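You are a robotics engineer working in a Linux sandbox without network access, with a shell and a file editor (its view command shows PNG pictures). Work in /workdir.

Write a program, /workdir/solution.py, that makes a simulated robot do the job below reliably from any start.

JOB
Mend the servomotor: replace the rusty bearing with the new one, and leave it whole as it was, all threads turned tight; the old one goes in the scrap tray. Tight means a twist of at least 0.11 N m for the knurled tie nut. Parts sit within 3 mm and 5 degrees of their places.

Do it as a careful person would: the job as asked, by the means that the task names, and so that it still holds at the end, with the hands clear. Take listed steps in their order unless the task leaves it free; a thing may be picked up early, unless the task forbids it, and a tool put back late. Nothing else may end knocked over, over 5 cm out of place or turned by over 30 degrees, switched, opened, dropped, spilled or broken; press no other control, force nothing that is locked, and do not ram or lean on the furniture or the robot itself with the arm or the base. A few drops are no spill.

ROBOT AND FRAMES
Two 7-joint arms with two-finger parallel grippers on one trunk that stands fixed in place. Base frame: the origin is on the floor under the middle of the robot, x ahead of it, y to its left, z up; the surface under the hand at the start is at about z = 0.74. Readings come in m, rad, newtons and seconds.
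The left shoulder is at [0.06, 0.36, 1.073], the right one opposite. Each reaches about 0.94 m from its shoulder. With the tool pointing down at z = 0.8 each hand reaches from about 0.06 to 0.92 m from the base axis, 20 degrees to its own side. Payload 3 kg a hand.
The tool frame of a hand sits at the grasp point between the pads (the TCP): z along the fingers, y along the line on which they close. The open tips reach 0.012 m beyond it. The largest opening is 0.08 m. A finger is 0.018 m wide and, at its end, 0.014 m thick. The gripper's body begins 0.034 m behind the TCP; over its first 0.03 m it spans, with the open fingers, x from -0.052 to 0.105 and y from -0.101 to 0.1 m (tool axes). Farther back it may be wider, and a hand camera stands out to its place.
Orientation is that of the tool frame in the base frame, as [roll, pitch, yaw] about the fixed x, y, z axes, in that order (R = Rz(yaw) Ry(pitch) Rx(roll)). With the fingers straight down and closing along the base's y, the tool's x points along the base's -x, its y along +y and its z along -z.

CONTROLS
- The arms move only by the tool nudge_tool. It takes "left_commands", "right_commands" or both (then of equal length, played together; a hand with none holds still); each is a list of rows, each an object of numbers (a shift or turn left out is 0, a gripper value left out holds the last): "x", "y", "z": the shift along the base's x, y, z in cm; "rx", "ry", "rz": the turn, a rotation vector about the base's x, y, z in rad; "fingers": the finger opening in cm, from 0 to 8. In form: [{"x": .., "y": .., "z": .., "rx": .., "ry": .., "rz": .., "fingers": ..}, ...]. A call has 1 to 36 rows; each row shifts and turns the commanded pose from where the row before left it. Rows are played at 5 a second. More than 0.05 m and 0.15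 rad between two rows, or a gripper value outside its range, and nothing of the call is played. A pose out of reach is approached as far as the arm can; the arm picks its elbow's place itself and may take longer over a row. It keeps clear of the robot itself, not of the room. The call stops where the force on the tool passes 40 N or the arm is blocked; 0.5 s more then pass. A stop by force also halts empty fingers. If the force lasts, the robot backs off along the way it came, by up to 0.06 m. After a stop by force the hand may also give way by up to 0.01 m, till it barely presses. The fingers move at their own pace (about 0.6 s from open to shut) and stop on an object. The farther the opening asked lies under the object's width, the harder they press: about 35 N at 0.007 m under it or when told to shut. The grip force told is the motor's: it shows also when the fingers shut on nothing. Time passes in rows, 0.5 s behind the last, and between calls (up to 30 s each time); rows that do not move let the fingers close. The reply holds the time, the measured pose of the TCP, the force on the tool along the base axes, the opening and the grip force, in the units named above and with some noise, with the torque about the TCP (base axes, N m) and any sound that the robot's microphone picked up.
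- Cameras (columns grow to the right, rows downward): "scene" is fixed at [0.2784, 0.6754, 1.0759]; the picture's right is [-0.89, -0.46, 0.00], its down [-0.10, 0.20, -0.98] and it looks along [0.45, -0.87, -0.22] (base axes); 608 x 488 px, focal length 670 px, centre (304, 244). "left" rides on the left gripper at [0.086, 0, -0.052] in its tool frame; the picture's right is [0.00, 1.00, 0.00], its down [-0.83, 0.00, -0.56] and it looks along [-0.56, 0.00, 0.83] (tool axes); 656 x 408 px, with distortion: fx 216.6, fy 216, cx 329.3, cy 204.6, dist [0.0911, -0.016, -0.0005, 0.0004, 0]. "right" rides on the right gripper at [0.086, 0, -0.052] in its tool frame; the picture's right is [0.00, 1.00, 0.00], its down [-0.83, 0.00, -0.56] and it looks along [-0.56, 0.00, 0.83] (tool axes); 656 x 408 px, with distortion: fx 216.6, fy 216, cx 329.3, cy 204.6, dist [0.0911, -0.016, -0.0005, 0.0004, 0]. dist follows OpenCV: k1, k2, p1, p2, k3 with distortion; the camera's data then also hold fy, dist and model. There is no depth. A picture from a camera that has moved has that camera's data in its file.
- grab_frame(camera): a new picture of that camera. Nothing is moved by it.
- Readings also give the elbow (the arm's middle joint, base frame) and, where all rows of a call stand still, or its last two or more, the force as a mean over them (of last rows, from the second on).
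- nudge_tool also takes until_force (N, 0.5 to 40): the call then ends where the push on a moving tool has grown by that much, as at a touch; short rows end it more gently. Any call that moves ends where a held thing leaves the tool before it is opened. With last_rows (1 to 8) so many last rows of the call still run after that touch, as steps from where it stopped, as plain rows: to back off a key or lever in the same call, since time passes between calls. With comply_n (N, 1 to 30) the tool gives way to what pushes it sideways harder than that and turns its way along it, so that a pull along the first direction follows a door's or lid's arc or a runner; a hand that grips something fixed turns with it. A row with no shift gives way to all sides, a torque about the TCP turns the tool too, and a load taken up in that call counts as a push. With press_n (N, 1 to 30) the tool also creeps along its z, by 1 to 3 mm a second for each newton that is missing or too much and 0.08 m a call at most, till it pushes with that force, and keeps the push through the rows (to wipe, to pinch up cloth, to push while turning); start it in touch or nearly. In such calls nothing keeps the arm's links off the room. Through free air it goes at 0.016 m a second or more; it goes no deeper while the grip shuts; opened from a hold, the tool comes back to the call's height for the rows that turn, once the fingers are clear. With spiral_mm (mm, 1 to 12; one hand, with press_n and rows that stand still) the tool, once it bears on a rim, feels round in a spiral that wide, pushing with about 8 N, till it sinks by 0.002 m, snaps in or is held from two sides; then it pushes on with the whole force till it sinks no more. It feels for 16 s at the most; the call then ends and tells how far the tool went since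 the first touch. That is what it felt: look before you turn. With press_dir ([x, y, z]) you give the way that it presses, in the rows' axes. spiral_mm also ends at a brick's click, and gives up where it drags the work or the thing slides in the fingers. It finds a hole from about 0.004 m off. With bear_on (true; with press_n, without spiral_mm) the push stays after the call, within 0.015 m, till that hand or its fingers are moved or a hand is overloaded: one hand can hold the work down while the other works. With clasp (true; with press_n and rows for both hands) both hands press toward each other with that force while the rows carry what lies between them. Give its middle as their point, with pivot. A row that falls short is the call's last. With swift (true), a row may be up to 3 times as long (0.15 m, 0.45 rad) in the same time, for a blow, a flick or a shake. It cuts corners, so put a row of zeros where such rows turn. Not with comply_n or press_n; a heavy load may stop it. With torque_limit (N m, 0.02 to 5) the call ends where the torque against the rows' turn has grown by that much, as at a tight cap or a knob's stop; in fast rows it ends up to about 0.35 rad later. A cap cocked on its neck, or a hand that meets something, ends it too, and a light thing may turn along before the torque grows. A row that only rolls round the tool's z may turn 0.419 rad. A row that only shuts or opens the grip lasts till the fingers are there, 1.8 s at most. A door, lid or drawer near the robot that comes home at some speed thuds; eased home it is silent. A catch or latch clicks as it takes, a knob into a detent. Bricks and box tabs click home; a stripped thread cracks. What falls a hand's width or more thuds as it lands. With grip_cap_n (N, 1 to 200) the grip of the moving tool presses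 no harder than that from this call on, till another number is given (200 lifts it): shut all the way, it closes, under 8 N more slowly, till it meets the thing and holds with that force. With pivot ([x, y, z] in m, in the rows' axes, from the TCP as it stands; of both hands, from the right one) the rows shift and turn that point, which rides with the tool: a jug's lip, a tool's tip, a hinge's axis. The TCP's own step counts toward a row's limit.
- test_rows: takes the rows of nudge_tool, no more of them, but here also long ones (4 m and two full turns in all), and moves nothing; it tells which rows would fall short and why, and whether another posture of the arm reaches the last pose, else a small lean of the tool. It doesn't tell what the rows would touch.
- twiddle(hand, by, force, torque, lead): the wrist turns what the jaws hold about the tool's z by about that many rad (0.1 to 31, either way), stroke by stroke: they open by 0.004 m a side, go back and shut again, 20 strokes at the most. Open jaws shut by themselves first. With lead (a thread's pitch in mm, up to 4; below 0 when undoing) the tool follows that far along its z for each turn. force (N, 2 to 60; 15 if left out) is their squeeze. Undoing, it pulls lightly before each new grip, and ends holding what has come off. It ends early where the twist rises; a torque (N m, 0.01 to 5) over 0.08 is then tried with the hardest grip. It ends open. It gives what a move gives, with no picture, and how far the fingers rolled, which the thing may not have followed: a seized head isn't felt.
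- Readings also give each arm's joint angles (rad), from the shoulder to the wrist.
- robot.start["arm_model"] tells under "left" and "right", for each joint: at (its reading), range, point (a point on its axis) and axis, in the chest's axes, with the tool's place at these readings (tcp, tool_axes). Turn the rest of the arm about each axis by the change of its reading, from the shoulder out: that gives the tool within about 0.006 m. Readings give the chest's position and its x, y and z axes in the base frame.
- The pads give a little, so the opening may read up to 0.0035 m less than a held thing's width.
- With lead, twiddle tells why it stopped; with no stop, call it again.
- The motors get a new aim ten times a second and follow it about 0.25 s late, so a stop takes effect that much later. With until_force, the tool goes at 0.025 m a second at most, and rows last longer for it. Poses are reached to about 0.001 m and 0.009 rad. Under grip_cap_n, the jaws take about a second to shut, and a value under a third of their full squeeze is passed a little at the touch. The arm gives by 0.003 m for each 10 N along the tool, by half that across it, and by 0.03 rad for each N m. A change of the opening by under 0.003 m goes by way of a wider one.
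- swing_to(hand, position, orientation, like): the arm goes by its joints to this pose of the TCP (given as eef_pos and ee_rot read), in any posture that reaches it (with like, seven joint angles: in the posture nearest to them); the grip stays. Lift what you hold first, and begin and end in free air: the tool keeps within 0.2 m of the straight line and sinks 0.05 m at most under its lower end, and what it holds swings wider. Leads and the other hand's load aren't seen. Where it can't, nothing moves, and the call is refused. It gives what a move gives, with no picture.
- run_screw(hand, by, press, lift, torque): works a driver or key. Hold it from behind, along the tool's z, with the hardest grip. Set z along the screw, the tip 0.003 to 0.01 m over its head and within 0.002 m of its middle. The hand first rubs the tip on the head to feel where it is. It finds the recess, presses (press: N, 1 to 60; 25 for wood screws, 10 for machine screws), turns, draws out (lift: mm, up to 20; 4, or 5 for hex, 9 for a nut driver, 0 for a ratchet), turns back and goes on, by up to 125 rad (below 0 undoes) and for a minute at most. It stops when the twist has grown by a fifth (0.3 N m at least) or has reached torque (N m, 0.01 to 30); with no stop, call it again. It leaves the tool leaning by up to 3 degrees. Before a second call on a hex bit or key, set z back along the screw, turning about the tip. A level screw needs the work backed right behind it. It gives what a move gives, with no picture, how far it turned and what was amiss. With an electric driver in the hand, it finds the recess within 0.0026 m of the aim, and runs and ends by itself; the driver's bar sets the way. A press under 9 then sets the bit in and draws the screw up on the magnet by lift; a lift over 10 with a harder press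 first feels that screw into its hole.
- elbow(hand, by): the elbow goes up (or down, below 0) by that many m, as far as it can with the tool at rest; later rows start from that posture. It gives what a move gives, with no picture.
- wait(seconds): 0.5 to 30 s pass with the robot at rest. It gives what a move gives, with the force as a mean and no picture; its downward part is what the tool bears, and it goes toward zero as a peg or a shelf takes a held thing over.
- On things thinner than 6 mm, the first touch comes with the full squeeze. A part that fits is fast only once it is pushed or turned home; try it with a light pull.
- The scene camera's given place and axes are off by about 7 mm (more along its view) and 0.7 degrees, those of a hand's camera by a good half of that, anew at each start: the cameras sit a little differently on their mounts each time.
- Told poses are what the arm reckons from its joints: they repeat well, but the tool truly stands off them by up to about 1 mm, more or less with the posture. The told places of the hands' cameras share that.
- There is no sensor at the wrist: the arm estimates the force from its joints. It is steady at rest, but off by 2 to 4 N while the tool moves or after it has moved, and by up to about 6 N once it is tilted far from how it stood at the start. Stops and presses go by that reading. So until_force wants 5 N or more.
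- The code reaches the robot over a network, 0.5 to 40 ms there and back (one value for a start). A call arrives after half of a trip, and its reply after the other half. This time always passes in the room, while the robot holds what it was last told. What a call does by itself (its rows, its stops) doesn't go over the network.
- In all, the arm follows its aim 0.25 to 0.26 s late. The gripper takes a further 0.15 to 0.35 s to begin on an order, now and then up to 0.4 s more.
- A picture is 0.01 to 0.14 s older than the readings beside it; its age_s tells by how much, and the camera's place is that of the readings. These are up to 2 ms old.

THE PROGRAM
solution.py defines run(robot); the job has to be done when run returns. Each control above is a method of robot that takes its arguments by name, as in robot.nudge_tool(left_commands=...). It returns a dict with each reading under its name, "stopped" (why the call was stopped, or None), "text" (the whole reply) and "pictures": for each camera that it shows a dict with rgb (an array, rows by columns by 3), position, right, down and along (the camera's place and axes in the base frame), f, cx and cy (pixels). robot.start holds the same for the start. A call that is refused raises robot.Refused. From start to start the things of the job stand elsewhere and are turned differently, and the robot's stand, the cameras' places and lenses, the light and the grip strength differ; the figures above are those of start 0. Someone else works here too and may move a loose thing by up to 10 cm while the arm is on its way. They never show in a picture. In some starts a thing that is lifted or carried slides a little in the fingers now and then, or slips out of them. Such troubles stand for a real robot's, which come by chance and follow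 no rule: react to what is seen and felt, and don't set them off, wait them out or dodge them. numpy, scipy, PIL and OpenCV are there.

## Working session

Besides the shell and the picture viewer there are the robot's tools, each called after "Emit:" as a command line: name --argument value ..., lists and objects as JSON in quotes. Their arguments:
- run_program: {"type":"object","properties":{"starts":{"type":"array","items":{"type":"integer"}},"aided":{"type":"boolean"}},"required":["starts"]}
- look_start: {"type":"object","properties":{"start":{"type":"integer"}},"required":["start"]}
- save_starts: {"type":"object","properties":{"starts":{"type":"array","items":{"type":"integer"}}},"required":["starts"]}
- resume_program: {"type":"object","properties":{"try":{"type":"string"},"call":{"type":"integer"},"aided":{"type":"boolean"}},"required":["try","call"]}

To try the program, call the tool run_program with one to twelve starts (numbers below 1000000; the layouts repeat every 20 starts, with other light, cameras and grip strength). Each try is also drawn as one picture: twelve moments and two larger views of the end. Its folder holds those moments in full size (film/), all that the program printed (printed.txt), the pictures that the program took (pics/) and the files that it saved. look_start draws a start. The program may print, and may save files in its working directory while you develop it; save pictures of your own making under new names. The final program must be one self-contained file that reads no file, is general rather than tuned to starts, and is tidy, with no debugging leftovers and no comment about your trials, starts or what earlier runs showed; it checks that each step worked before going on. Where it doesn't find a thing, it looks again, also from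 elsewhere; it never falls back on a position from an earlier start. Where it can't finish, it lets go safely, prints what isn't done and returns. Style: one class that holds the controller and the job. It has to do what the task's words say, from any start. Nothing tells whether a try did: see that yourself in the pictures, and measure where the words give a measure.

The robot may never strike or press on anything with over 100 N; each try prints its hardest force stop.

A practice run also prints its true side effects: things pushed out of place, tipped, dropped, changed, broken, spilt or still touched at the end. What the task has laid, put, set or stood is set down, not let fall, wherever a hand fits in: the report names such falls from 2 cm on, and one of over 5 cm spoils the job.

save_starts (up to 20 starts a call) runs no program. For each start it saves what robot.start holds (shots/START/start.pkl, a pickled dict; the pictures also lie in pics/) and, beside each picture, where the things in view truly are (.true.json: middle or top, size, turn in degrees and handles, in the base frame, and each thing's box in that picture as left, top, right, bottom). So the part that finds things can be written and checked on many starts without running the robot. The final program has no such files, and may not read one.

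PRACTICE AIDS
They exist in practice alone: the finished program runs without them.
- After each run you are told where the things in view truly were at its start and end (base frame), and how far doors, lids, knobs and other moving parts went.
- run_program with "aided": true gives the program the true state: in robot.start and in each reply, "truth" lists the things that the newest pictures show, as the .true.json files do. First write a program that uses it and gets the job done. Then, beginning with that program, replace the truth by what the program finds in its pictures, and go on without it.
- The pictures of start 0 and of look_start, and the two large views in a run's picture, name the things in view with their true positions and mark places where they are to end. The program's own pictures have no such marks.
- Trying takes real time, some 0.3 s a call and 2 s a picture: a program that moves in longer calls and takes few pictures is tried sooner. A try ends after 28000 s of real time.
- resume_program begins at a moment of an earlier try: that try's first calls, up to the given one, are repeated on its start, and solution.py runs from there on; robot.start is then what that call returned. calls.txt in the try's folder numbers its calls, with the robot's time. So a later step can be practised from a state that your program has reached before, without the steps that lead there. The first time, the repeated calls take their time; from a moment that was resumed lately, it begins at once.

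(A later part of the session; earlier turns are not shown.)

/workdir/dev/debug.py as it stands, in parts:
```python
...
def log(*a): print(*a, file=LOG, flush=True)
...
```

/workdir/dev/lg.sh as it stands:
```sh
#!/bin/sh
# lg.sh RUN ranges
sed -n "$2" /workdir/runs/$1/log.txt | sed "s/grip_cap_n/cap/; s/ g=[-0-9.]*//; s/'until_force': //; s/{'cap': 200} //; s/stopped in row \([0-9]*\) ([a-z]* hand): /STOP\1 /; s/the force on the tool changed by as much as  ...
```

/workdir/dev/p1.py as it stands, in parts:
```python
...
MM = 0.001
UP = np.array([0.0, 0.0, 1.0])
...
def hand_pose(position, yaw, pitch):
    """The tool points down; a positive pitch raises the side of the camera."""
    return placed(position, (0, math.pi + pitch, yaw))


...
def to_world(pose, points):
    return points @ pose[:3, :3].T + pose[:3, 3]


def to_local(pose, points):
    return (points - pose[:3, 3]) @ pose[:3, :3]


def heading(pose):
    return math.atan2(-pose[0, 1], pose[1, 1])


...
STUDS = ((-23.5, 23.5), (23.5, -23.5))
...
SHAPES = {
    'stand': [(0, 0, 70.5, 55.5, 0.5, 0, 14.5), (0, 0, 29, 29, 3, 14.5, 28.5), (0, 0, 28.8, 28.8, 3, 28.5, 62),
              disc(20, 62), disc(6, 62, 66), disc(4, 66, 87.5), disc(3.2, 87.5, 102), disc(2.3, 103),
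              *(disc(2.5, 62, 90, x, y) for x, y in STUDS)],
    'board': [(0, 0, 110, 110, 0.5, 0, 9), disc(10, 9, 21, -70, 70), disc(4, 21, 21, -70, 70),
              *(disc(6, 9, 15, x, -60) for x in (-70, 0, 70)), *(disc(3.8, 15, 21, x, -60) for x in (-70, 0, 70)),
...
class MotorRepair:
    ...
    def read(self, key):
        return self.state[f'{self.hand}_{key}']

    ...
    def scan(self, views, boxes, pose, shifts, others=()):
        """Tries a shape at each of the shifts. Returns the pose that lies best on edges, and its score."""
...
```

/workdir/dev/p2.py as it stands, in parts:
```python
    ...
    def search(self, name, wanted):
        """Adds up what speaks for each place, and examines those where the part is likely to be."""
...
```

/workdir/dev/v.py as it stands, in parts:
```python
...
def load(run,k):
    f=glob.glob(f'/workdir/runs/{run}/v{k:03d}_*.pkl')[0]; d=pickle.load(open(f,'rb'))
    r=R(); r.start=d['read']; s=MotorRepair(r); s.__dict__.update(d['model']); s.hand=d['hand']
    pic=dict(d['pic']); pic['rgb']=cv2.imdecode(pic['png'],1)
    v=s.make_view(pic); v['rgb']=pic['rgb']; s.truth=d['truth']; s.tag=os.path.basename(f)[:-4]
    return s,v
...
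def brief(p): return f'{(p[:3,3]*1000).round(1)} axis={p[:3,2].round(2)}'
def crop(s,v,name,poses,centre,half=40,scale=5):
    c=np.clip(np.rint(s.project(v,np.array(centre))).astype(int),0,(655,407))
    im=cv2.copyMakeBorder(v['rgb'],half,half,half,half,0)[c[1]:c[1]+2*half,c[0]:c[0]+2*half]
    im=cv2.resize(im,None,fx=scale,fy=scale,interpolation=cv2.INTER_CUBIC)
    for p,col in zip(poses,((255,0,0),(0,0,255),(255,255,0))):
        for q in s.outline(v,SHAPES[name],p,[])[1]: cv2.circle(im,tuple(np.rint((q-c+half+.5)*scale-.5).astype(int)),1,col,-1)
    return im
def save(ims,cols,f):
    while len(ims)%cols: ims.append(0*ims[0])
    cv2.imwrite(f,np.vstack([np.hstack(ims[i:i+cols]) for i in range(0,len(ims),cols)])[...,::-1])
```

View /tmp/a.png

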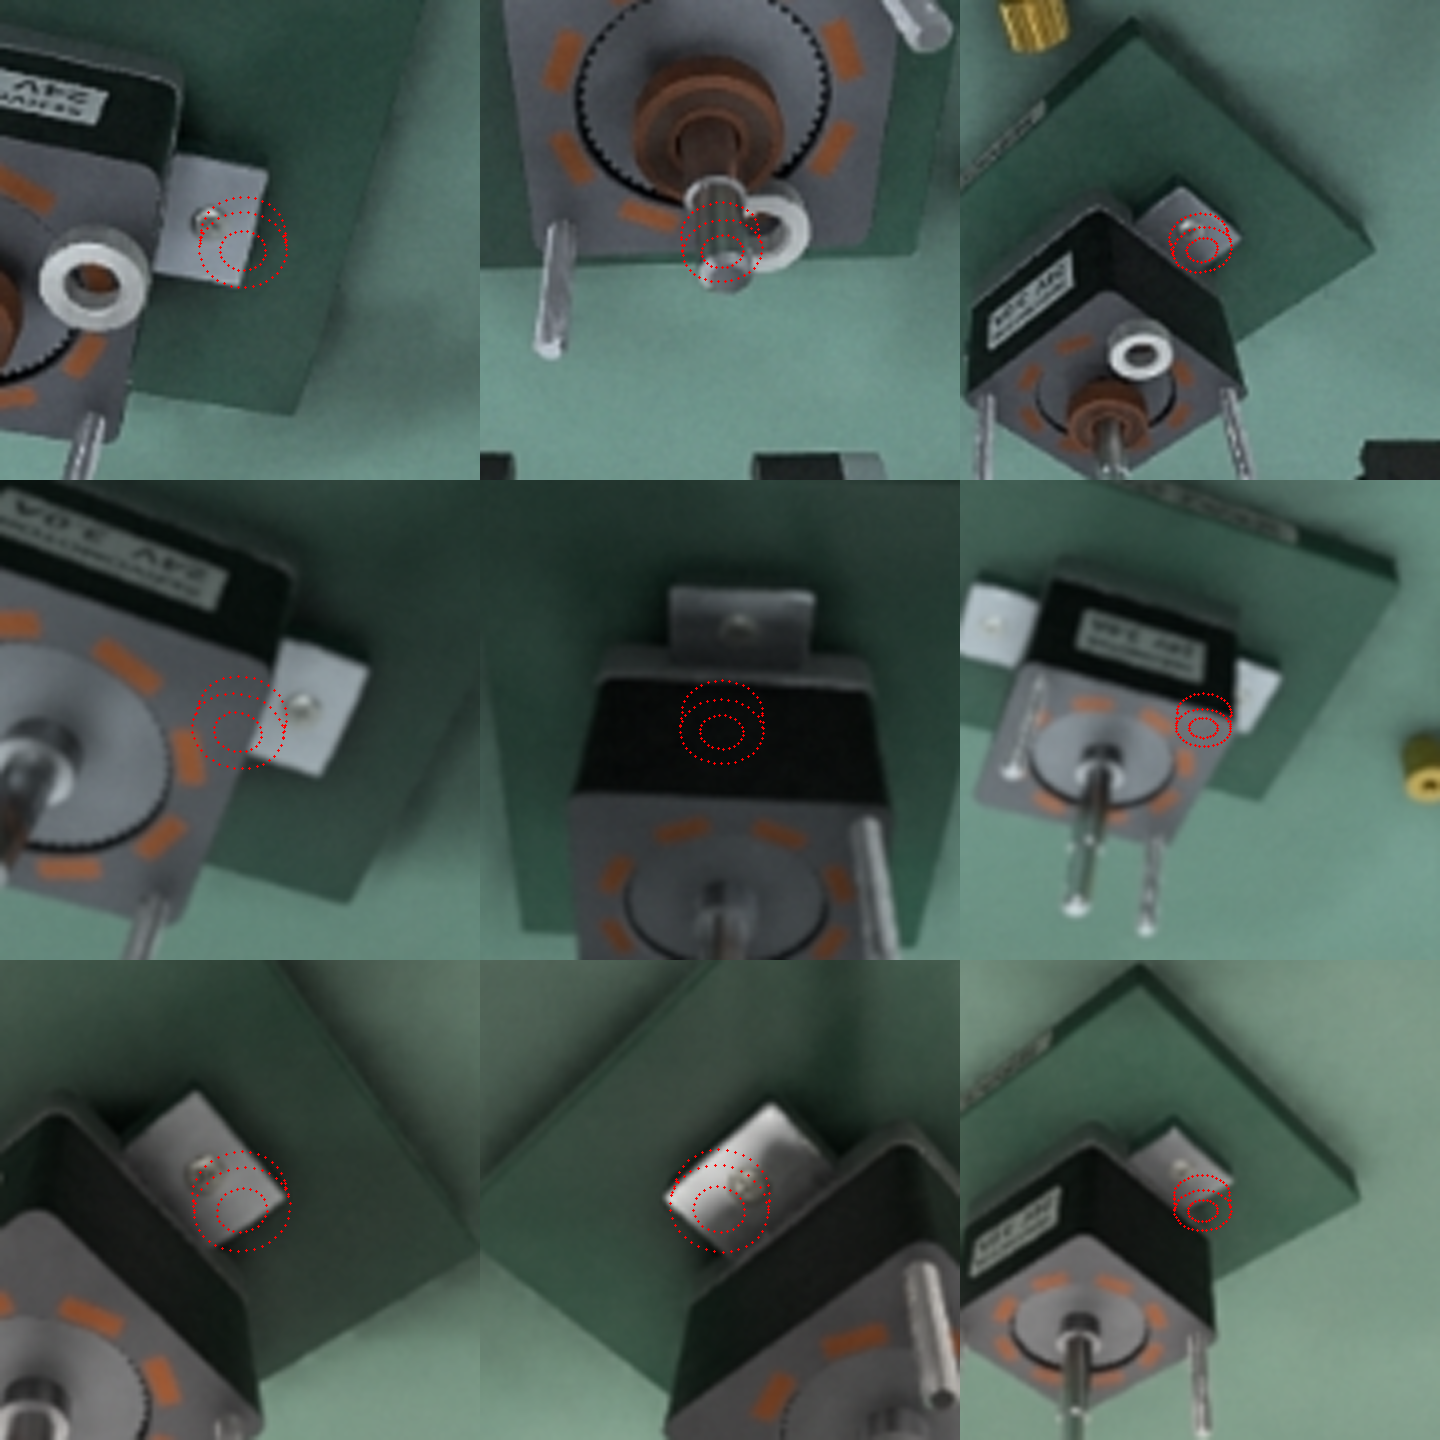

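```bash
cd /workdir; cat > dev/t1.py <<'E'
exec(open('dev/v.py').read())
views=[]
for run,ks in (('022_start1',(29,28,2,3,4,5)),('022_start14',(48,49,47,2,3,4)),('022_start6',(47,48,46,2,3,4))):
    for k in ks:
        s,v=load(run,k)
        if k<10:
            s2,_=load(run,14); s.mount=s2.mount; s.poses['stand']=s2.poses['stand']
        views.append((s,v))
res=[]
for x1 in np.arange(42,52,1.):
  for b in np.arange(10,15,.5):
    for top in np.arange(18,32,1.):
        sc=0
        boxes=[(sg*(x1+29)/2,0,(x1-29)/2,b,.5,top-.01,top) for sg in (-1,1)]
        for s,v in views[:3]+views[6:9]+views[12:15]:
            sc+=s.scan([v],boxes,s.poses['stand'],np.zeros((1,3)),[(SHAPES['stand'],s.poses['stand'])])[1]
        res.append((sc,x1,b,top))
res.sort(reverse=True); print(np.round(res[:10],2))
_,x1,b,top=res[0]
SHAPES['c']=[(sg*(x1+29)/2,0,(x1-29)/2,b,.5,14.5,top) for sg in (-1,1)]
ims=[crop(s,v,'c',[s.poses['stand']],s.poses['stand'][:3,3]+UP*.03,half=90,scale=2) for s,v in views[:12]]
save(ims,4,'/tmp/a.png')
E
python dev/t1.py; dev/lg.sh 022_start4 468,490p; dev/lg.sh 022_start9 362,395p
```

```text
[[ 2.68 48.   14.   24.  ]
 [ 2.65 48.   14.   23.  ]
 [ 2.62 48.   14.   25.  ]
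 [ 2.61 48.   13.5  24.  ]
 [ 2.6  48.   13.5  23.  ]
 [ 2.6  48.   14.5  23.  ]
 [ 2.57 49.   14.   24.  ]
 [ 2.53 49.   14.   23.  ]
 [ 2.52 47.   14.   24.  ]
 [ 2.51 49.   14.5  23.  ]]
## EXAM rusty bearing q=0.85 [ 633.9 -196. 742.7] h=0 t=1 err=[ 0.9 0. -0.3] yaw=-131.0 tilt=0
## FOUND rusty bearing [ 633.9 -196. 742.7] h=0 t=1 err=[ 0.9 0. -0.3] yaw=-131.0 tilt=0
 PLAN rusty bearing [ 637.1 -199.8 752.3] [129. 0.] 0.035 crowd 1.37
pick t=473.3 p=[ 636.8 -199.6 862.6] e=[-0.3 0.2 0.2] yaw=129 pitch=0 F=[1.3, -0.8, -0.5] w=0.0354 q7=-1.461 
pick {10} t=478.6 p=[ 636.8 -199.3 756.9] e=[-0.3 0.5 4.6] yaw=130 pitch=0 F=[1.4, -0.6, 0.0] w=0.0354 q7=-1.384 STOP23 the force on the tool changed by as much as was asked; the commanded p
## TROUBLE the fingers met something beside the rusty bearing
make_safe t=479.7 p=[ 636.7 -199.4 756.9] e=[-0.4 0.4 0. ] yaw=129 pitch=0 F=[1.2, -0.7, -0.8] w=0.0434 q7=-1.384 
make_safe t=481.6 p=[ 637. -199.8 884.3] e=[-0.1 0. 0. ] yaw=129 pitch=0 F=[0.5, -0.5, -1.6] w=0.0434 q7=-1.492 
withdraw t=485.5 p=[ 470.2 -399.7 1010.8] e=[0.2 0.3 1.5] yaw=-0 pitch=0 F=[1.4, -0.8, -1.8] w=0.0434 q7=-0.539 
withdraw t=486.7 p=[ 470.4 -400. 1010.6] e=[0.4 0. 1.3] yaw=0 pitch=0 F=[1.2, -1.0, -2.0] w=0.0434 q7=-0.541 
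withdraw {'hand': 'right', 'position': [0.47, -0.4, 1.0093], 'orientation': [0, 3.141592653589793, 0], 'like': [0, 0, 0, 2.2, 0, 1.0, 0]} t=488.8 p=[ 469.7 -399.9 1009.1] e=[-0.3 0.1 -0.2] y
 PLAN rusty bearing [ 633. -200.9 752.3] [79. 0.] 0.029 crowd 24.43
hover t=490.5 p=[ 469.6 -399.9 1008.9] e=[-0.1 0. -0.2] yaw=0 pitch=0 F=[0.9, 0.3, -1.5] w=0.0294 q7=-0.145 
hover t=493.0 p=[ 632.8 -200.8 884.4] e=[-0.2 0.1 0.1] yaw=80 pitch=-0 F=[1.5, -0.6, -1.2] w=0.0294 q7=-0.993 
hover t=494.1 p=[ 633. -201. 862.7] e=[ 0. -0.1 0.4] yaw=79 pitch=-0 F=[1.0, -1.2, -0.5] w=0.0294 q7=-0.977 
LOOK v043_hover
 MATCH find rusty bearing q=0.82 [ 633.8 -196.2 742.7] h=0 t=1 err=[ 0.8 -0.2 -0.3] yaw=-131.0 tilt=0
 PLAN rusty bearing [ 632.9 -201.2 752.3] [79. 0.] 0.029 crowd 24.13
pick t=496.0 p=[ 632.9 -201.1 862.7] e=[0. 0.1 0.2] yaw=79 pitch=-0 F=[0.9, -1.1, -0.6] w=0.0294 q7=-0.977 
pick {10} t=500.9 p=[ 633.5 -201.1 768.3] e=[ 0.6 0.1 16. ] yaw=79 pitch=-0 F=[0.2, -1.8, 0.0] w=0.0294 q7=-0.927 STOP22 the force on the tool changed by as much as was asked; the commanded 
## TROUBLE the fingers met something beside the rusty bearing
make_safe t=502.0 p=[ 633.5 -201. 768.3] e=[0.6 0.2 0. ] yaw=79 pitch=-0 F=[0.7, -0.7, -0.6] w=0.0374 q7=-0.925 
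make_safe t=503.8 p=[ 632.4 -201.1 883.9] e=[-0.5 0.1 -0.4] yaw=79 pitch=-0 F=[1.2, -1.0, -2.1] w=0.0374 q7=-0.99 
## EXAM spacer q=0.81 [554.6 33.3 758.1] h=-0 t=2 err=[ 0.6 -0.7 -0.9] yaw=-87.0 tilt=0
## FOUND spacer [554.6 33.3 758.1] h=-0 t=2 err=[ 0.6 -0.7 -0.9] yaw=-87.0 tilt=0
 PLAN spacer [554.6 33.3 768.3] [-72. 0.] 0.029 crowd 1.06
hover t=408.6 p=[554.3 33. 884.1] e=[-0.4 -0.1 -0.6] yaw=-100 pitch=-0 F=[1.9, -2.3, 0.3] w=0.0294 q7=-0.972 
hover t=409.9 p=[554. 32.8 884.3] e=[-0.6 -0.5 -0.4] yaw=-72 pitch=-0 F=[-1.1, -0.3, -0.1] w=0.0294 q7=-0.524 
hover t=411.0 p=[554. 33.4 862.4] e=[-0.6 0.1 -0.3] yaw=-72 pitch=-0 F=[0.5, -0.9, 0.7] w=0.0294 q7=-0.513 
LOOK v033_hover
 MATCH find spacer q=0.82 [554.5 33.2 758.1] h=-0 t=2 err=[ 0.5 -0.8 -0.9] yaw=-87.0 tilt=0
 PLAN spacer [554.5 33.2 768.3] [-72. 0.] 0.029 crowd 1.07
pick t=412.4 p=[554. 33.4 862.4] e=[-0.5 0.2 -0.1] yaw=-72 pitch=-0 F=[0.5, -0.6, 0.5] w=0.0294 q7=-0.511 
pick {10} t=416.4 p=[555. 33.1 784.7] e=[ 0.5 -0.1 16.4] yaw=-72 pitch=-0 F=[-1.2, -0.4, -0.1] w=0.0294 q7=-0.459 STOP17 the force on the tool changed by as much as was asked; the commanded 
## TROUBLE the fingers met something beside the spacer
make_safe t=417.6 p=[555. 33.1 784.7] e=[ 0.5 -0.1 0. ] yaw=-72 pitch=-0 F=[-1.2, -0.7, -0.5] w=0.0374 q7=-0.459 
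make_safe t=419.1 p=[554.8 33.6 884.1] e=[ 0.3 0.4 -0.6] yaw=-72 pitch=-0 F=[1.3, 0.1, -1.5] w=0.0374 q7=-0.529 
 PLAN spacer [554.5 33.2 769.6] [48. 20.] 0.029 crowd 6.15
hover t=420.7 p=[554.5 33.4 884.5] e=[ 0. 0.2 -0.2] yaw=-72 pitch=-0 F=[1.5, -0.3, -1.4] w=0.0294 q7=-0.529 
hover t=422.5 p=[554.8 33.7 884.1] e=[ 0.3 0.5 -0.6] yaw=48 pitch=-0 F=[-1.0, 0.8, 0.0] w=0.0294 q7=1.433 
hover t=423.6 p=[554.7 33.4 863.2] e=[0.2 0.2 0.5] yaw=48 pitch=-0 F=[-0.3, -0.1, 0.9] w=0.0294 q7=1.431 
LOOK v034_hover
 MATCH find spacer q=0.80 [554.9 33.7 758.1] h=0 t=2 err=[ 0.9 -0.3 -0.9] yaw=-87.0 tilt=0
 PLAN spacer [554.9 33.7 769.6] [38. 20.] 0.023 crowd 5.15
hover t=425.3 p=[554.7 33.4 863.2] e=[0.1 0.1 0.3] yaw=48 pitch=-0 F=[-0.5, -0.1, 0.6] w=0.0234 q7=1.431 
hover t=426.1 p=[554.4 33.6 884.4] e=[-0.2 0.3 -0.3] yaw=48 pitch=-0 F=[0.0, 0.8, -0.1] w=0.0234 q7=1.429 
hover t=427.1 p=[554.4 33.3 884.6] e=[-0.5 -0.4 -0.1] yaw=38 pitch=-0 F=[-1.1, -0.7, -1.8] w=0.0234 q7=1.265 
hover t=428.2 p=[554.3 34. 862.8] e=[-0.6 0.3 0.1] yaw=38 pitch=-0 F=[0.2, 0.7, 0.1] w=0.0234 q7=1.269 
LOOK v035_hover
 MATCH find spacer q=0.80 [554.9 33.6 758.1] h=0 t=2 err=[ 0.9 -0.4 -0.9] yaw=-87.0 tilt=0
 PLAN spacer [554.9 33.6 769.6] [38. 20.] 0.023 crowd 5.23
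pick t=429.6 p=[554.4 33.4 884.5] e=[-0.2 -0.5 -0.2] yaw=38 pitch=-0 F=[-0.6, 0.5, -0.8] w=0.0234 q7=1.267 
pick t=430.8 p=[554.2 33. 884.4] e=[-0.7 -0.6 -0.3] yaw=38 pitch=20 F=[-1.4, 1.3, 0.9] w=0.0234 q7=0.96 
pick t=431.9 p=[554.7 33.6 862.6] e=[-0.2 -0. -0.1] yaw=38 pitch=20 F=[-1.7, 2.4, -0.2] w=0.0234 q7=0.949 
pick {10} t=435.6 p=[555.4 33.5 794. ] e=[ 0.5 -0.1 24.4] yaw=38 pitch=20 F=[0.5, 0.5, 1.5] w=0.0234 q7=0.915 STOP16 the force on the tool changed by as much as was asked; the commanded pose
## TROUBLE the fingers met something beside the spacer
make_safe t=436.8 p=[554.7 35.2 793.8] e=[-0.2 1.6 -0.2] yaw=38 pitch=20 F=[-2.9, 4.7, 2.8] w=0.0308 q7=0.913 
```

View /tmp/a.png

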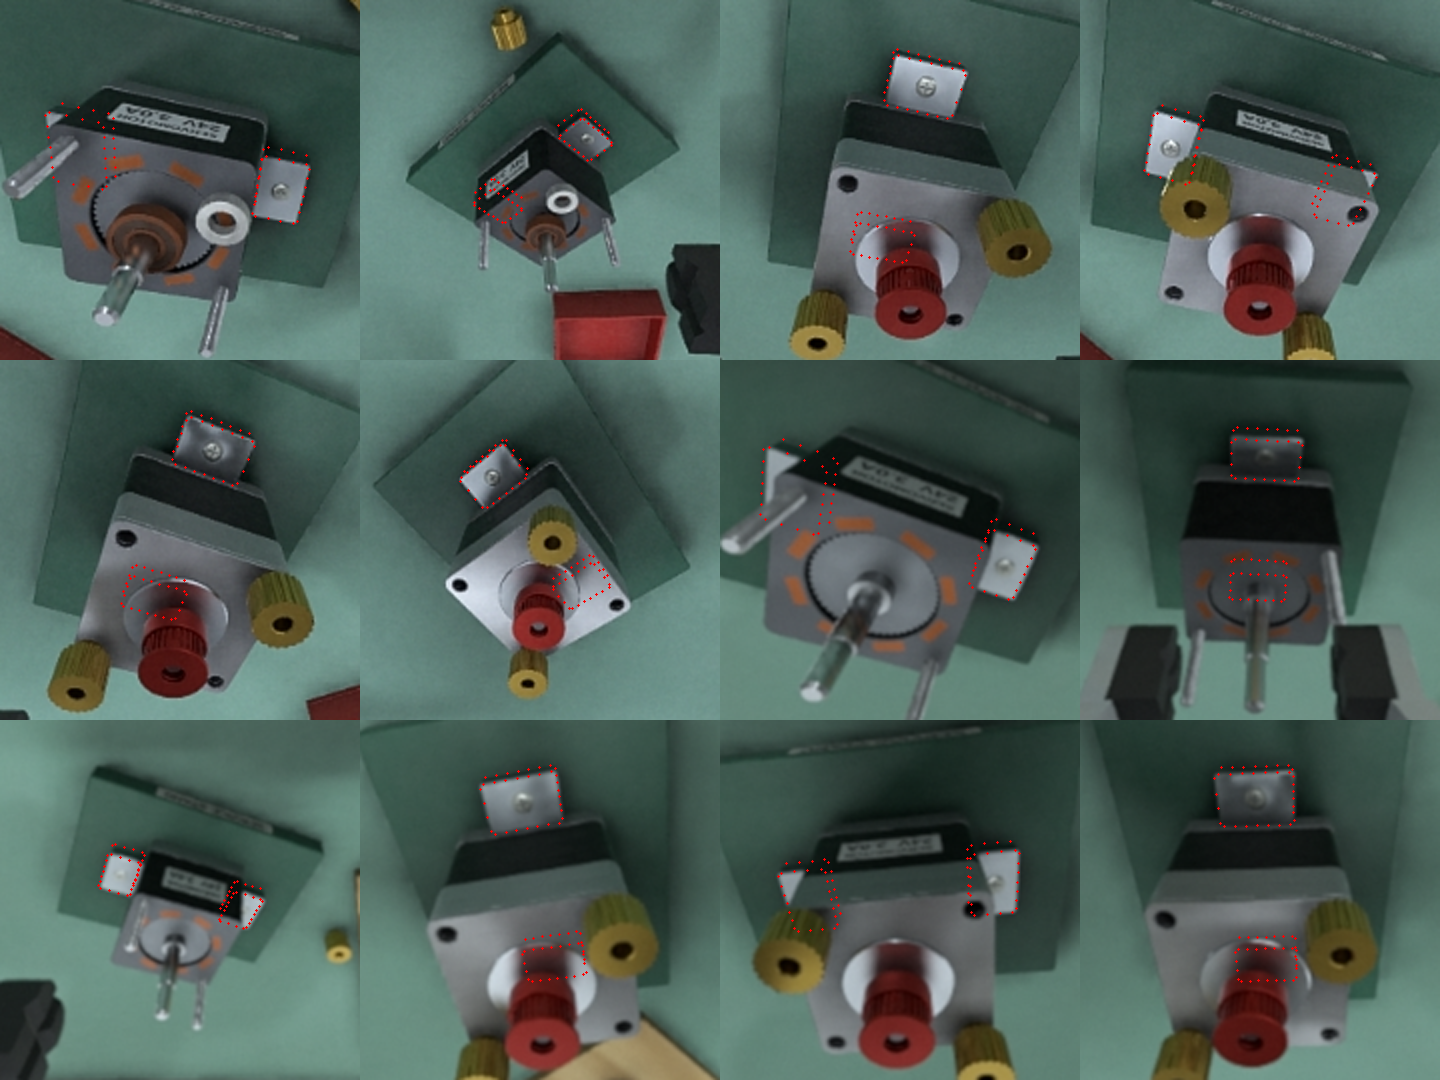

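```bash
cd /workdir; cat > dev/t1.py <<'E'
exec(open('dev/v.py').read())
import re
for run,k in (('022_start4',43),('022_start9',33),('022_start1',33),('022_start14',49),('022_start6',52)):
    s,v=load(run,k); st=s.poses['stand']; print(run,brief(st),math.degrees(heading(st)),s.fitted, 'tray',brief(s.poses['tray']))
    L=open(f'runs/{run}/log.txt').read().split('\n')
    for i,l in enumerate(L):
        if 'TROUBLE the fingers met' in l:
            m=L[i-1]; p=np.array(re.search(r'p=\[(.*?)\]',m).group(1).split(),float)*MM
            yaw,pitch,w=[float(re.search(k+r'=([-0-9.]+)',m).group(1)) for k in ('yaw','pitch',' w')]
            T=hand_pose(p,math.radians(yaw),math.radians(pitch))
            pts={'shaft':(0,0,103),'s1':(*STUDS[0],90),'s2':(*STUDS[1],90),**{f'c{i}':(a*28,b*28,62) for i,(a,b) in enumerate(itertools.product((-1,1),(-1,1)))}}
            print('  ',i,yaw,pitch,w,'tcp in stand',(to_local(st,p)/MM).round(0),{k:tuple((to_local(T,to_world(st,np.array(q)*MM))/MM).round().astype(int).tolist()) for k,q in pts.items()})
E
python dev/t1.py; ls runs/022_start4 | head -20; ls runs/022_start4/film
```

```text
022_start4 [ 608.9 -117.7  739.3] axis=[0. 0. 1.] 46.67874228228109 set() tray [ 681.6 -305.2  739.3] axis=[0. 0. 1.]
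   472 130.0 0.0 0.0354 tcp in stand [-40. -76.  18.] {'shaft': (-80, -31, -85), 's1': (-101, -5, -72), 's2': (-60, -57, -72), 'c0': (-49, -7, -44), 'c1': (-105, 0, -44), 'c2': (-56, -62, -44), 'c3': (-112, -56, -44)}
   487 79.0 -0.0 0.0294 tcp in stand [-44. -75.  29.] {'shaft': (-77, 40, -74), 's1': (-70, 72, -61), 's2': (-85, 8, -61), 'c0': (-39, 31, -33), 'c1': (-69, 79, -33), 'c2': (-86, 1, -33), 'c3': (-116, 49, -33)}
   501 -10.0 20.0 0.0285 tcp in stand [-37. -77.  27.] {'shaft': (67, 73, -57), 's1': (93, 66, -33), 's2': (32, 80, -56), 'c0': (45, 34, -21), 'c1': (89, 65, -5), 'c2': (16, 81, -31), 'c3': (60, 112, -15)}
   514 119.0 -0.0 0.0365 tcp in stand [-41. -76.  17.] {'shaft': (-85, -16, -86), 's1': (-101, 13, -73), 's2': (-70, -46, -73), 'c0': (-50, 2, -45), 'c1': (-104, 19, -45), 'c2': (-67, -51, -45), 'c3': (-121, -34, -45)}
022_start9 [560.4 -25.7 739.7] axis=[0. 0. 1.] 93.52885094173251 {'rusty bearing'} tray [ 590.6 -230.3  739.7] axis=[0. 0. 1.]
   372 -72.0 -0.0 0.0294 tcp in stand [59.  2. 45.] {'shaft': (-58, -13, -58), 's1': (-75, -42, -45), 's2': (-41, 16, -45), 'c0': (-92, 7, -17), 'c1': (-78, -47, -17), 'c2': (-38, 21, -17), 'c3': (-24, -33, -17)}
   393 38.0 20.0 0.0234 tcp in stand [59.  1. 54.] {'shaft': (47, -50, -35), 's1': (73, -56, -11), 's2': (12, -44, -34), 'c0': (26, -89, 1), 'c1': (70, -57, 17), 'c2': (-3, -43, -9), 'c3': (40, -11, 6)}
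   412 -42.0 -20.0 0.0314 tcp in stand [63.  6. 36.] {'shaft': (-69, -40, -46), 's1': (-65, -73, -34), 's2': (-64, -7, -34), 'c0': (-92, -40, 6), 'c1': (-55, -79, -8), 'c2': (-55, 0, -8), 'c3': (-18, -40, -21)}
   428 48.0 -0.0 0.0234 tcp in stand [59.  2. 56.] {'shaft': (40, -43, -47), 's1': (73, -44, -34), 's2': (7, -43, -34), 'c0': (40, -83, -6), 'c1': (79, -44, -6), 'c2': (0, -43, -6), 'c3': (40, -4, -6)}
022_start1 [ 570.4 -133.7  740.3] axis=[0. 0. 1.] 44.79214001933874 {'rusty bearing'} tray [ 629.4 -345.1  740.3] axis=[0. 0. 1.]
   351 44.0 20.0 0.0289 tcp in stand [45.  5. 38.] {'shaft': (65, -6, -45), 's1': (83, 17, -25), 's2': (38, -29, -41), 'c0': (77, -34, 3), 'c1': (77, 22, 3), 'c2': (24, -34, -16), 'c3': (25, 22, -16)}
   415 -134.0 0.0 0.0224 tcp in stand [40.  5. 58.] {'shaft': (-40, 4, -45), 's1': (-63, -20, -32), 's2': (-17, 28, -32), 'c0': (-69, 32, -4), 'c1': (-68, -24, -4), 'c2': (-13, 33, -4), 'c3': (-12, -23, -4)}
   479 -135.0 0.0 0.0285 tcp in stand [40.  4. 58.] {'shaft': (-40, 4, -45), 's1': (-64, -19, -32), 's2': (-17, 28, -32), 'c0': (-68, 32, -4), 'c1': (-68, -24, -4), 'c2': (-12, 32, -4), 'c3': (-12, -24, -4)}
   545 -125.0 0.0 0.0224 tcp in stand [44.  8. 58.] {'shaft': (-45, 1, -45), 's1': (-63, -27, -32), 's2': (-26, 28, -32), 'c0': (-77, 23, -4), 'c1': (-67, -32, -4), 'c2': (-22, 33, -4), 'c3': (-12, -22, -4)}
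022_start14 [578.6  81.7 740.6] axis=[0. 0. 1.] 67.2973733687796 set() tray [ 664.5 -208.8  740.6] axis=[0. 0. 1.]
   553 -112.0 0.0 0.0349 tcp in stand [ 25.   2. 103.] {'shaft': (-25, 2, 0), 's1': (-48, -22, 13), 's2': (-2, 26, 13), 'c0': (-53, 30, 41), 'c1': (-52, -26, 41), 'c2': (3, 30, 41), 'c3': (4, -26, 41)}
   595 -103.0 -20.0 0.0346 tcp in stand [ 30.   3. 100.] {'shaft': (-29, -2, 8), 's1': (-43, -29, 26), 's2': (-7, 25, 13), 'c0': (-46, 21, 57), 'c1': (-37, -34, 54), 'c2': (6, 30, 38), 'c3': (15, -25, 35)}
   636 -104.0 -20.0 0.0346 tcp in stand [ 30.   3. 100.] {'shaft': (-29, -1, 8), 's1': (-43, -28, 27), 's2': (-6, 26, 13), 'c0': (-45, 22, 57), 'c1': (-37, -33, 54), 'c2': (7, 31, 38), 'c3': (15, -25, 35)}
   678 -103.0 -20.0 0.0346 tcp in stand [ 30.   4. 100.] {'shaft': (-29, -1, 7), 's1': (-43, -29, 26), 's2': (-7, 26, 13), 'c0': (-46, 21, 57), 'c1': (-37, -34, 54), 'c2': (6, 31, 38), 'c3': (15, -24, 35)}
022_start6 [606.9 103.9 739.5] axis=[0. 0. 1.] 130.40770924984238 set() tray [ 651.8 -149.3  739.5] axis=[0. 0. 1.]
   628 -50.0 -20.0 0.035 tcp in stand [48. -6. 37.] {'shaft': (-68, -5, -46), 's1': (-86, -29, -26), 's2': (-42, 18, -42), 'c0': (-80, 23, 2), 'c1': (-81, -33, 2), 'c2': (-28, 23, -17), 'c3': (-28, -33, -17)}
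calls.txt
film
film.png
log.txt
pics
printed.txt
solution.py
v000_survey.pkl
v001_learn_camera.pkl
v002_learn_camera.pkl
v003_learn_camera.pkl
v004_learn_camera.pkl
v005_learn_camera.pkl
v006_survey.pkl
v007_survey.pkl
v008_learn_camera.pkl
v009_learn_camera.pkl
v010_learn_camera.pkl
v011_learn_camera.pkl
v012_learn_camera.pkl
00_0s.png
01_27s.png
02_55s.png
03_82s.png
04_105s.png
05_136s.png
06_181s.png
07_224s.png
08_281s.png
09_352s.png
10_461s.png
11_543s.png
```

```bash
cd /workdir; dev/lg.sh 022_start14 '405,440p' 170; grep -n "SPOT new" runs/022_start14/log.txt | cut -c1-150 | head -30
```

```text
## STEP put_on new bearing
withdraw t=444.1 p=[ 664. -208.7 805.5] e=[-0.3 0.4 -0.1] yaw=11 pitch=0 F=[0.2, 0.1, 0.5] w=0.0355 q7=0.398 
withdraw t=446.7 p=[ 470. -399.5 1010.1] e=[ 0. 0.5 -0.5] yaw=0 pitch=-0 F=[1.5, 0.0, -0.3] w=0.0355 q7=-0.319 
withdraw t=447.8 p=[ 470. -399.4 1010. ] e=[ 0. 0.6 -0.6] yaw=0 pitch=-0 F=[1.4, -0.4, 0.0] w=0.0355 q7=-0.319 
 PLAN new bearing [619.1 239.2 765.1] [0. 0.] 0.035 crowd 0.0
hover t=448.9 p=[ 469.9 400.1 1011. ] e=[-0.1 0.1 0.4] yaw=-0 pitch=0 F=[-2.1, -0.9, -1.1] w=0.0346 q7=-0.054 
hover t=451.1 p=[618.1 238.8 842. ] e=[-1. -0.4 -0. ] yaw=0 pitch=0 F=[-1.9, -0.6, -1.4] w=0.0346 q7=0.229 
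hover t=452.4 p=[618.3 239.1 800.1] e=[-0.8 -0.1 0. ] yaw=0 pitch=0 F=[-0.9, -1.1, -1.2] w=0.0346 q7=0.23 
LOOK v037_hover
 MATCH find new bearing q=0.79 [621.4 238.8 759.1] h=-79 t=0 err=[ 1.4 -0.2 1.1] yaw=-79.0 tilt=0
 PLAN new bearing [621.4 238.8 765.1] [10. 0.] 0.035 crowd 0.0
pick t=453.5 p=[618.4 239.9 841.9] e=[-0.3 0.7 -0.2] yaw=0 pitch=0 F=[-0.7, -2.0, -2.9] w=0.0346 q7=0.227 
pick t=454.4 p=[621.2 239. 842.3] e=[-0.2 0.2 0.4] yaw=10 pitch=0 F=[-1.3, -0.5, -1.9] w=0.0346 q7=0.382 
pick t=455.7 p=[621.4 239.1 800. ] e=[ 0. 0.3 -0.1] yaw=10 pitch=0 F=[0.2, -1.7, -1.8] w=0.0346 q7=0.379 
pick {10} t=457.9 p=[620.8 239.1 765.5] e=[-0.6 0.3 0.4] yaw=10 pitch=0 F=[-1.3, -0.7, -0.8] w=0.0346 q7=0.377 
pick t=459.0 p=[620.8 239.1 765.3] e=[-0.6 0.3 0.2] yaw=10 pitch=0 F=[-1.1, -0.5, -0.9] w=0.0208 q7=0.377 
pick {15} t=460.3 p=[621. 238.7 776.8] e=[-0.4 -0.1 -0.3] yaw=10 pitch=0 F=[-0.7, 0.5, -3.1] w=0.0208 q7=0.379 
pick t=462.2 p=[621.3 239.7 841.6] e=[0. 0. 0.] yaw=10 pitch=0 F=[-2.0, -1.9, -2.4] w=0.0 q7=0.379 STOP5 the held thing left the tool; the commanded pose is now the measu
## TROUBLE the new bearing slipped out of the fingers
make_safe t=463.4 p=[621.3 239.6 841.5] e=[ 0. -0.1 -0.1] yaw=10 pitch=0 F=[-2.0, -2.0, -2.4] w=0.008 q7=0.379 
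## search new bearing
sightings t=464.3 p=[621.4 240.4 910.1] e=[-0.4 0.6 -0.5] yaw=-0 pitch=-0 F=[-1.0, 1.0, -3.4] w=0.008 q7=0.215 
sightings t=465.4 p=[621.4 239.8 911. ] e=[-0.4 -0. 0.4] yaw=0 pitch=-0 F=[-0.7, 1.6, -1.9] w=0.008 q7=0.218 
sightings t=467.1 p=[621.4 239.8 911. ] e=[-0.4 -0. 0.4] yaw=0 pitch=-0 F=[-0.8, 1.4, -2.1] w=0.08 q7=0.218 
LOOK v038_sightings
 SPOT new bearing q=0.57 [686.9 585.9 751.6] h=-115 t=90 err=[ 66.9 346.9 -6.4] yaw=-73.0 tilt=0
 SPOT new bearing q=0.55 [861.4 255.7 751.6] h=-177 t=90 err=[241.4 16.7 -6.4] yaw=-73.0 tilt=0
 SPOT new bearing q=0.37 [575.4 296.9 760.6] h=-76 t=90 err=[-44.6 57.9 2.6] yaw=-73.0 tilt=0
 PLAN new bearing [691. 584. 753.6] [-25. 0.] 0.035 crowd 0.0
hover t=470.2 p=[621.4 239.8 911. ] e=[-0.2 -0. 0.2] yaw=0 pitch=-0 F=[-0.9, 1.5, -1.8] w=0.0346 q7=0.218 
hover t=473.9 p=[690.4 583.9 805.6] e=[-0.6 -0.1 0. ] yaw=-117 pitch=-0 F=[-1.6, -1.4, -1.2] w=0.0346 q7=-2.234 
hover t=475.1 p=[690.7 583.5 789.1] e=[-0.3 -0.5 0.5] yaw=-117 pitch=0 F=[-0.8, -0.2, -0.4] w=0.0346 q7=-2.225 
LOOK v039_hover
 SPOT new bearing q=0.40 [687.4 583.3 751.6] h=-112 t=90 
 SPOT new bearing q=0.35 [638.5 475.7 751.6] h=-118 t=90 
 SPOT new bearing q=0.33 [691.1 593.3 751.6] h=-107 t=90 
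430:   SPOT new bearing q=0.57 [686.9 585.9 751.6] h=-115 t=90 err=[ 66.9 346.9  -6.4] true yaw=-73.0 tilt=0
431:   SPOT new bearing q=0.55 [861.4 255.7 751.6] h=-177 t=90 err=[241.4  16.7  -6.4] true yaw=-73.0 tilt=0
432:   SPOT new bearing q=0.37 [575.4 296.9 760.6] h=-76 t=90 err=[-44.6  57.9   2.6] true yaw=-73.0 tilt=0
438:   SPOT new bearing q=0.40 [687.4 583.3 751.6] h=-112 t=90 
439:   SPOT new bearing q=0.35 [638.5 475.7 751.6] h=-118 t=90 
440:   SPOT new bearing q=0.33 [691.1 593.3 751.6] h=-107 t=90 
449:   SPOT new bearing q=0.51 [611.9 624.  751.6] h=-16 t=90 
450:   SPOT new bearing q=0.23 [663.  627.2 751.6] h=-170 t=90 
451:   SPOT new bearing q=0.21 [675.5 466.6 751.6] h=-60 t=90 
461:   SPOT new bearing q=0.51 [868.8 254.6 751.6] h=-11 t=90 err=[248.8  15.6  -6.4] true yaw=-73.0 tilt=0
462:   SPOT new bearing q=0.41 [561.7 112.2 813.6] h=-114 t=90 err=[ -58.3 -126.8   55.6] true yaw=-73.0 tilt=0
463:   SPOT new bearing q=0.40 [556.1  98.  813.6] h=-109 t=90 err=[ -63.9 -141.    55.6] true yaw=-73.0 tilt=0
469:   SPOT new bearing q=0.65 [865.7 255.4 751.6] h=-185 t=90 err=[245.7  16.4  -6.4] true yaw=-73.0 tilt=0
470:   SPOT new bearing q=0.48 [689.  591.5 751.6] h=-114 t=90 err=[ 69.  352.5  -6.4] true yaw=-73.0 tilt=0
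471:   SPOT new bearing q=0.38 [581.5 302.  760.6] h=-167 t=90 err=[-38.5  63.    2.6] true yaw=-73.0 tilt=0
476:   SPOT new bearing q=0.40 [598.2 119.4 766.1] h=-39 t=90 err=[ -21.8 -119.6    8.1] true yaw=-73.0 tilt=0
477:   SPOT new bearing q=0.35 [572.4 113.1 813.6] h=-16 t=90 err=[ -47.6 -125.9   55.6] true yaw=-73.0 tilt=0
478:   SPOT new bearing q=0.29 [563.8  67.4 813.6] h=-19 t=90 err=[ -56.2 -171.6   55.6] true yaw=-73.0 tilt=0
483:   SPOT new bearing q=0.46 [550.7  71.9 813.6] h=-56 t=90 err=[ -69.3 -167.1   55.6] true yaw=-73.0 tilt=0
484:   SPOT new bearing q=0.43 [608.7 100.5 813.6] h=-43 t=90 err=[ -11.3 -138.5   55.6] true yaw=-73.0 tilt=0
485:   SPOT new bearing q=0.43 [592.3 121.1 766.1] h=-164 t=90 err=[ -27.7 -117.9    8.1] true yaw=-73.0 tilt=0
492:   SPOT new bearing q=0.50 [591.4 120.2 766.1] h=-103 t=90 
493:   SPOT new bearing q=0.48 [553.5  73.5 813.6] h=-117 t=90 
494:   SPOT new bearing q=0.31 [567.6 118.3 813.6] h=-125 t=90 
503:   SPOT new bearing q=0.42 [591.9  87.1 813.6] h=-12 t=90 err=[ -28.1 -151.9   55.6] true yaw=-73.0 tilt=0
504:   SPOT new bearing q=0.37 [543.1  71.  813.6] h=-35 t=90 err=[ -76.9 -168.    55.6] true yaw=-73.0 tilt=0
505:   SPOT new bearing q=0.35 [570.8  62.7 813.6] h=-14 t=90 err=[ -49.2 -176.3   55.6] true yaw=-73.0 tilt=0
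518:   SPOT new bearing q=0.67 [591.3 121.8 766.1] h=-2 t=90 err=[ -28.7 -117.2    8.1] true yaw=-73.0 tilt=0
519:   SPOT new bearing q=0.42 [566.   59.9 813.6] h=-21 t=90 err=[ -54.  -179.1   55.6] true yaw=-73.0 tilt=0
520:   SPOT new bearing q=0.39 [585.2  89.  813.6] h=-10 t=90 err=[ -34.8 -150.    55.6] true yaw=-73.0 tilt=0
```

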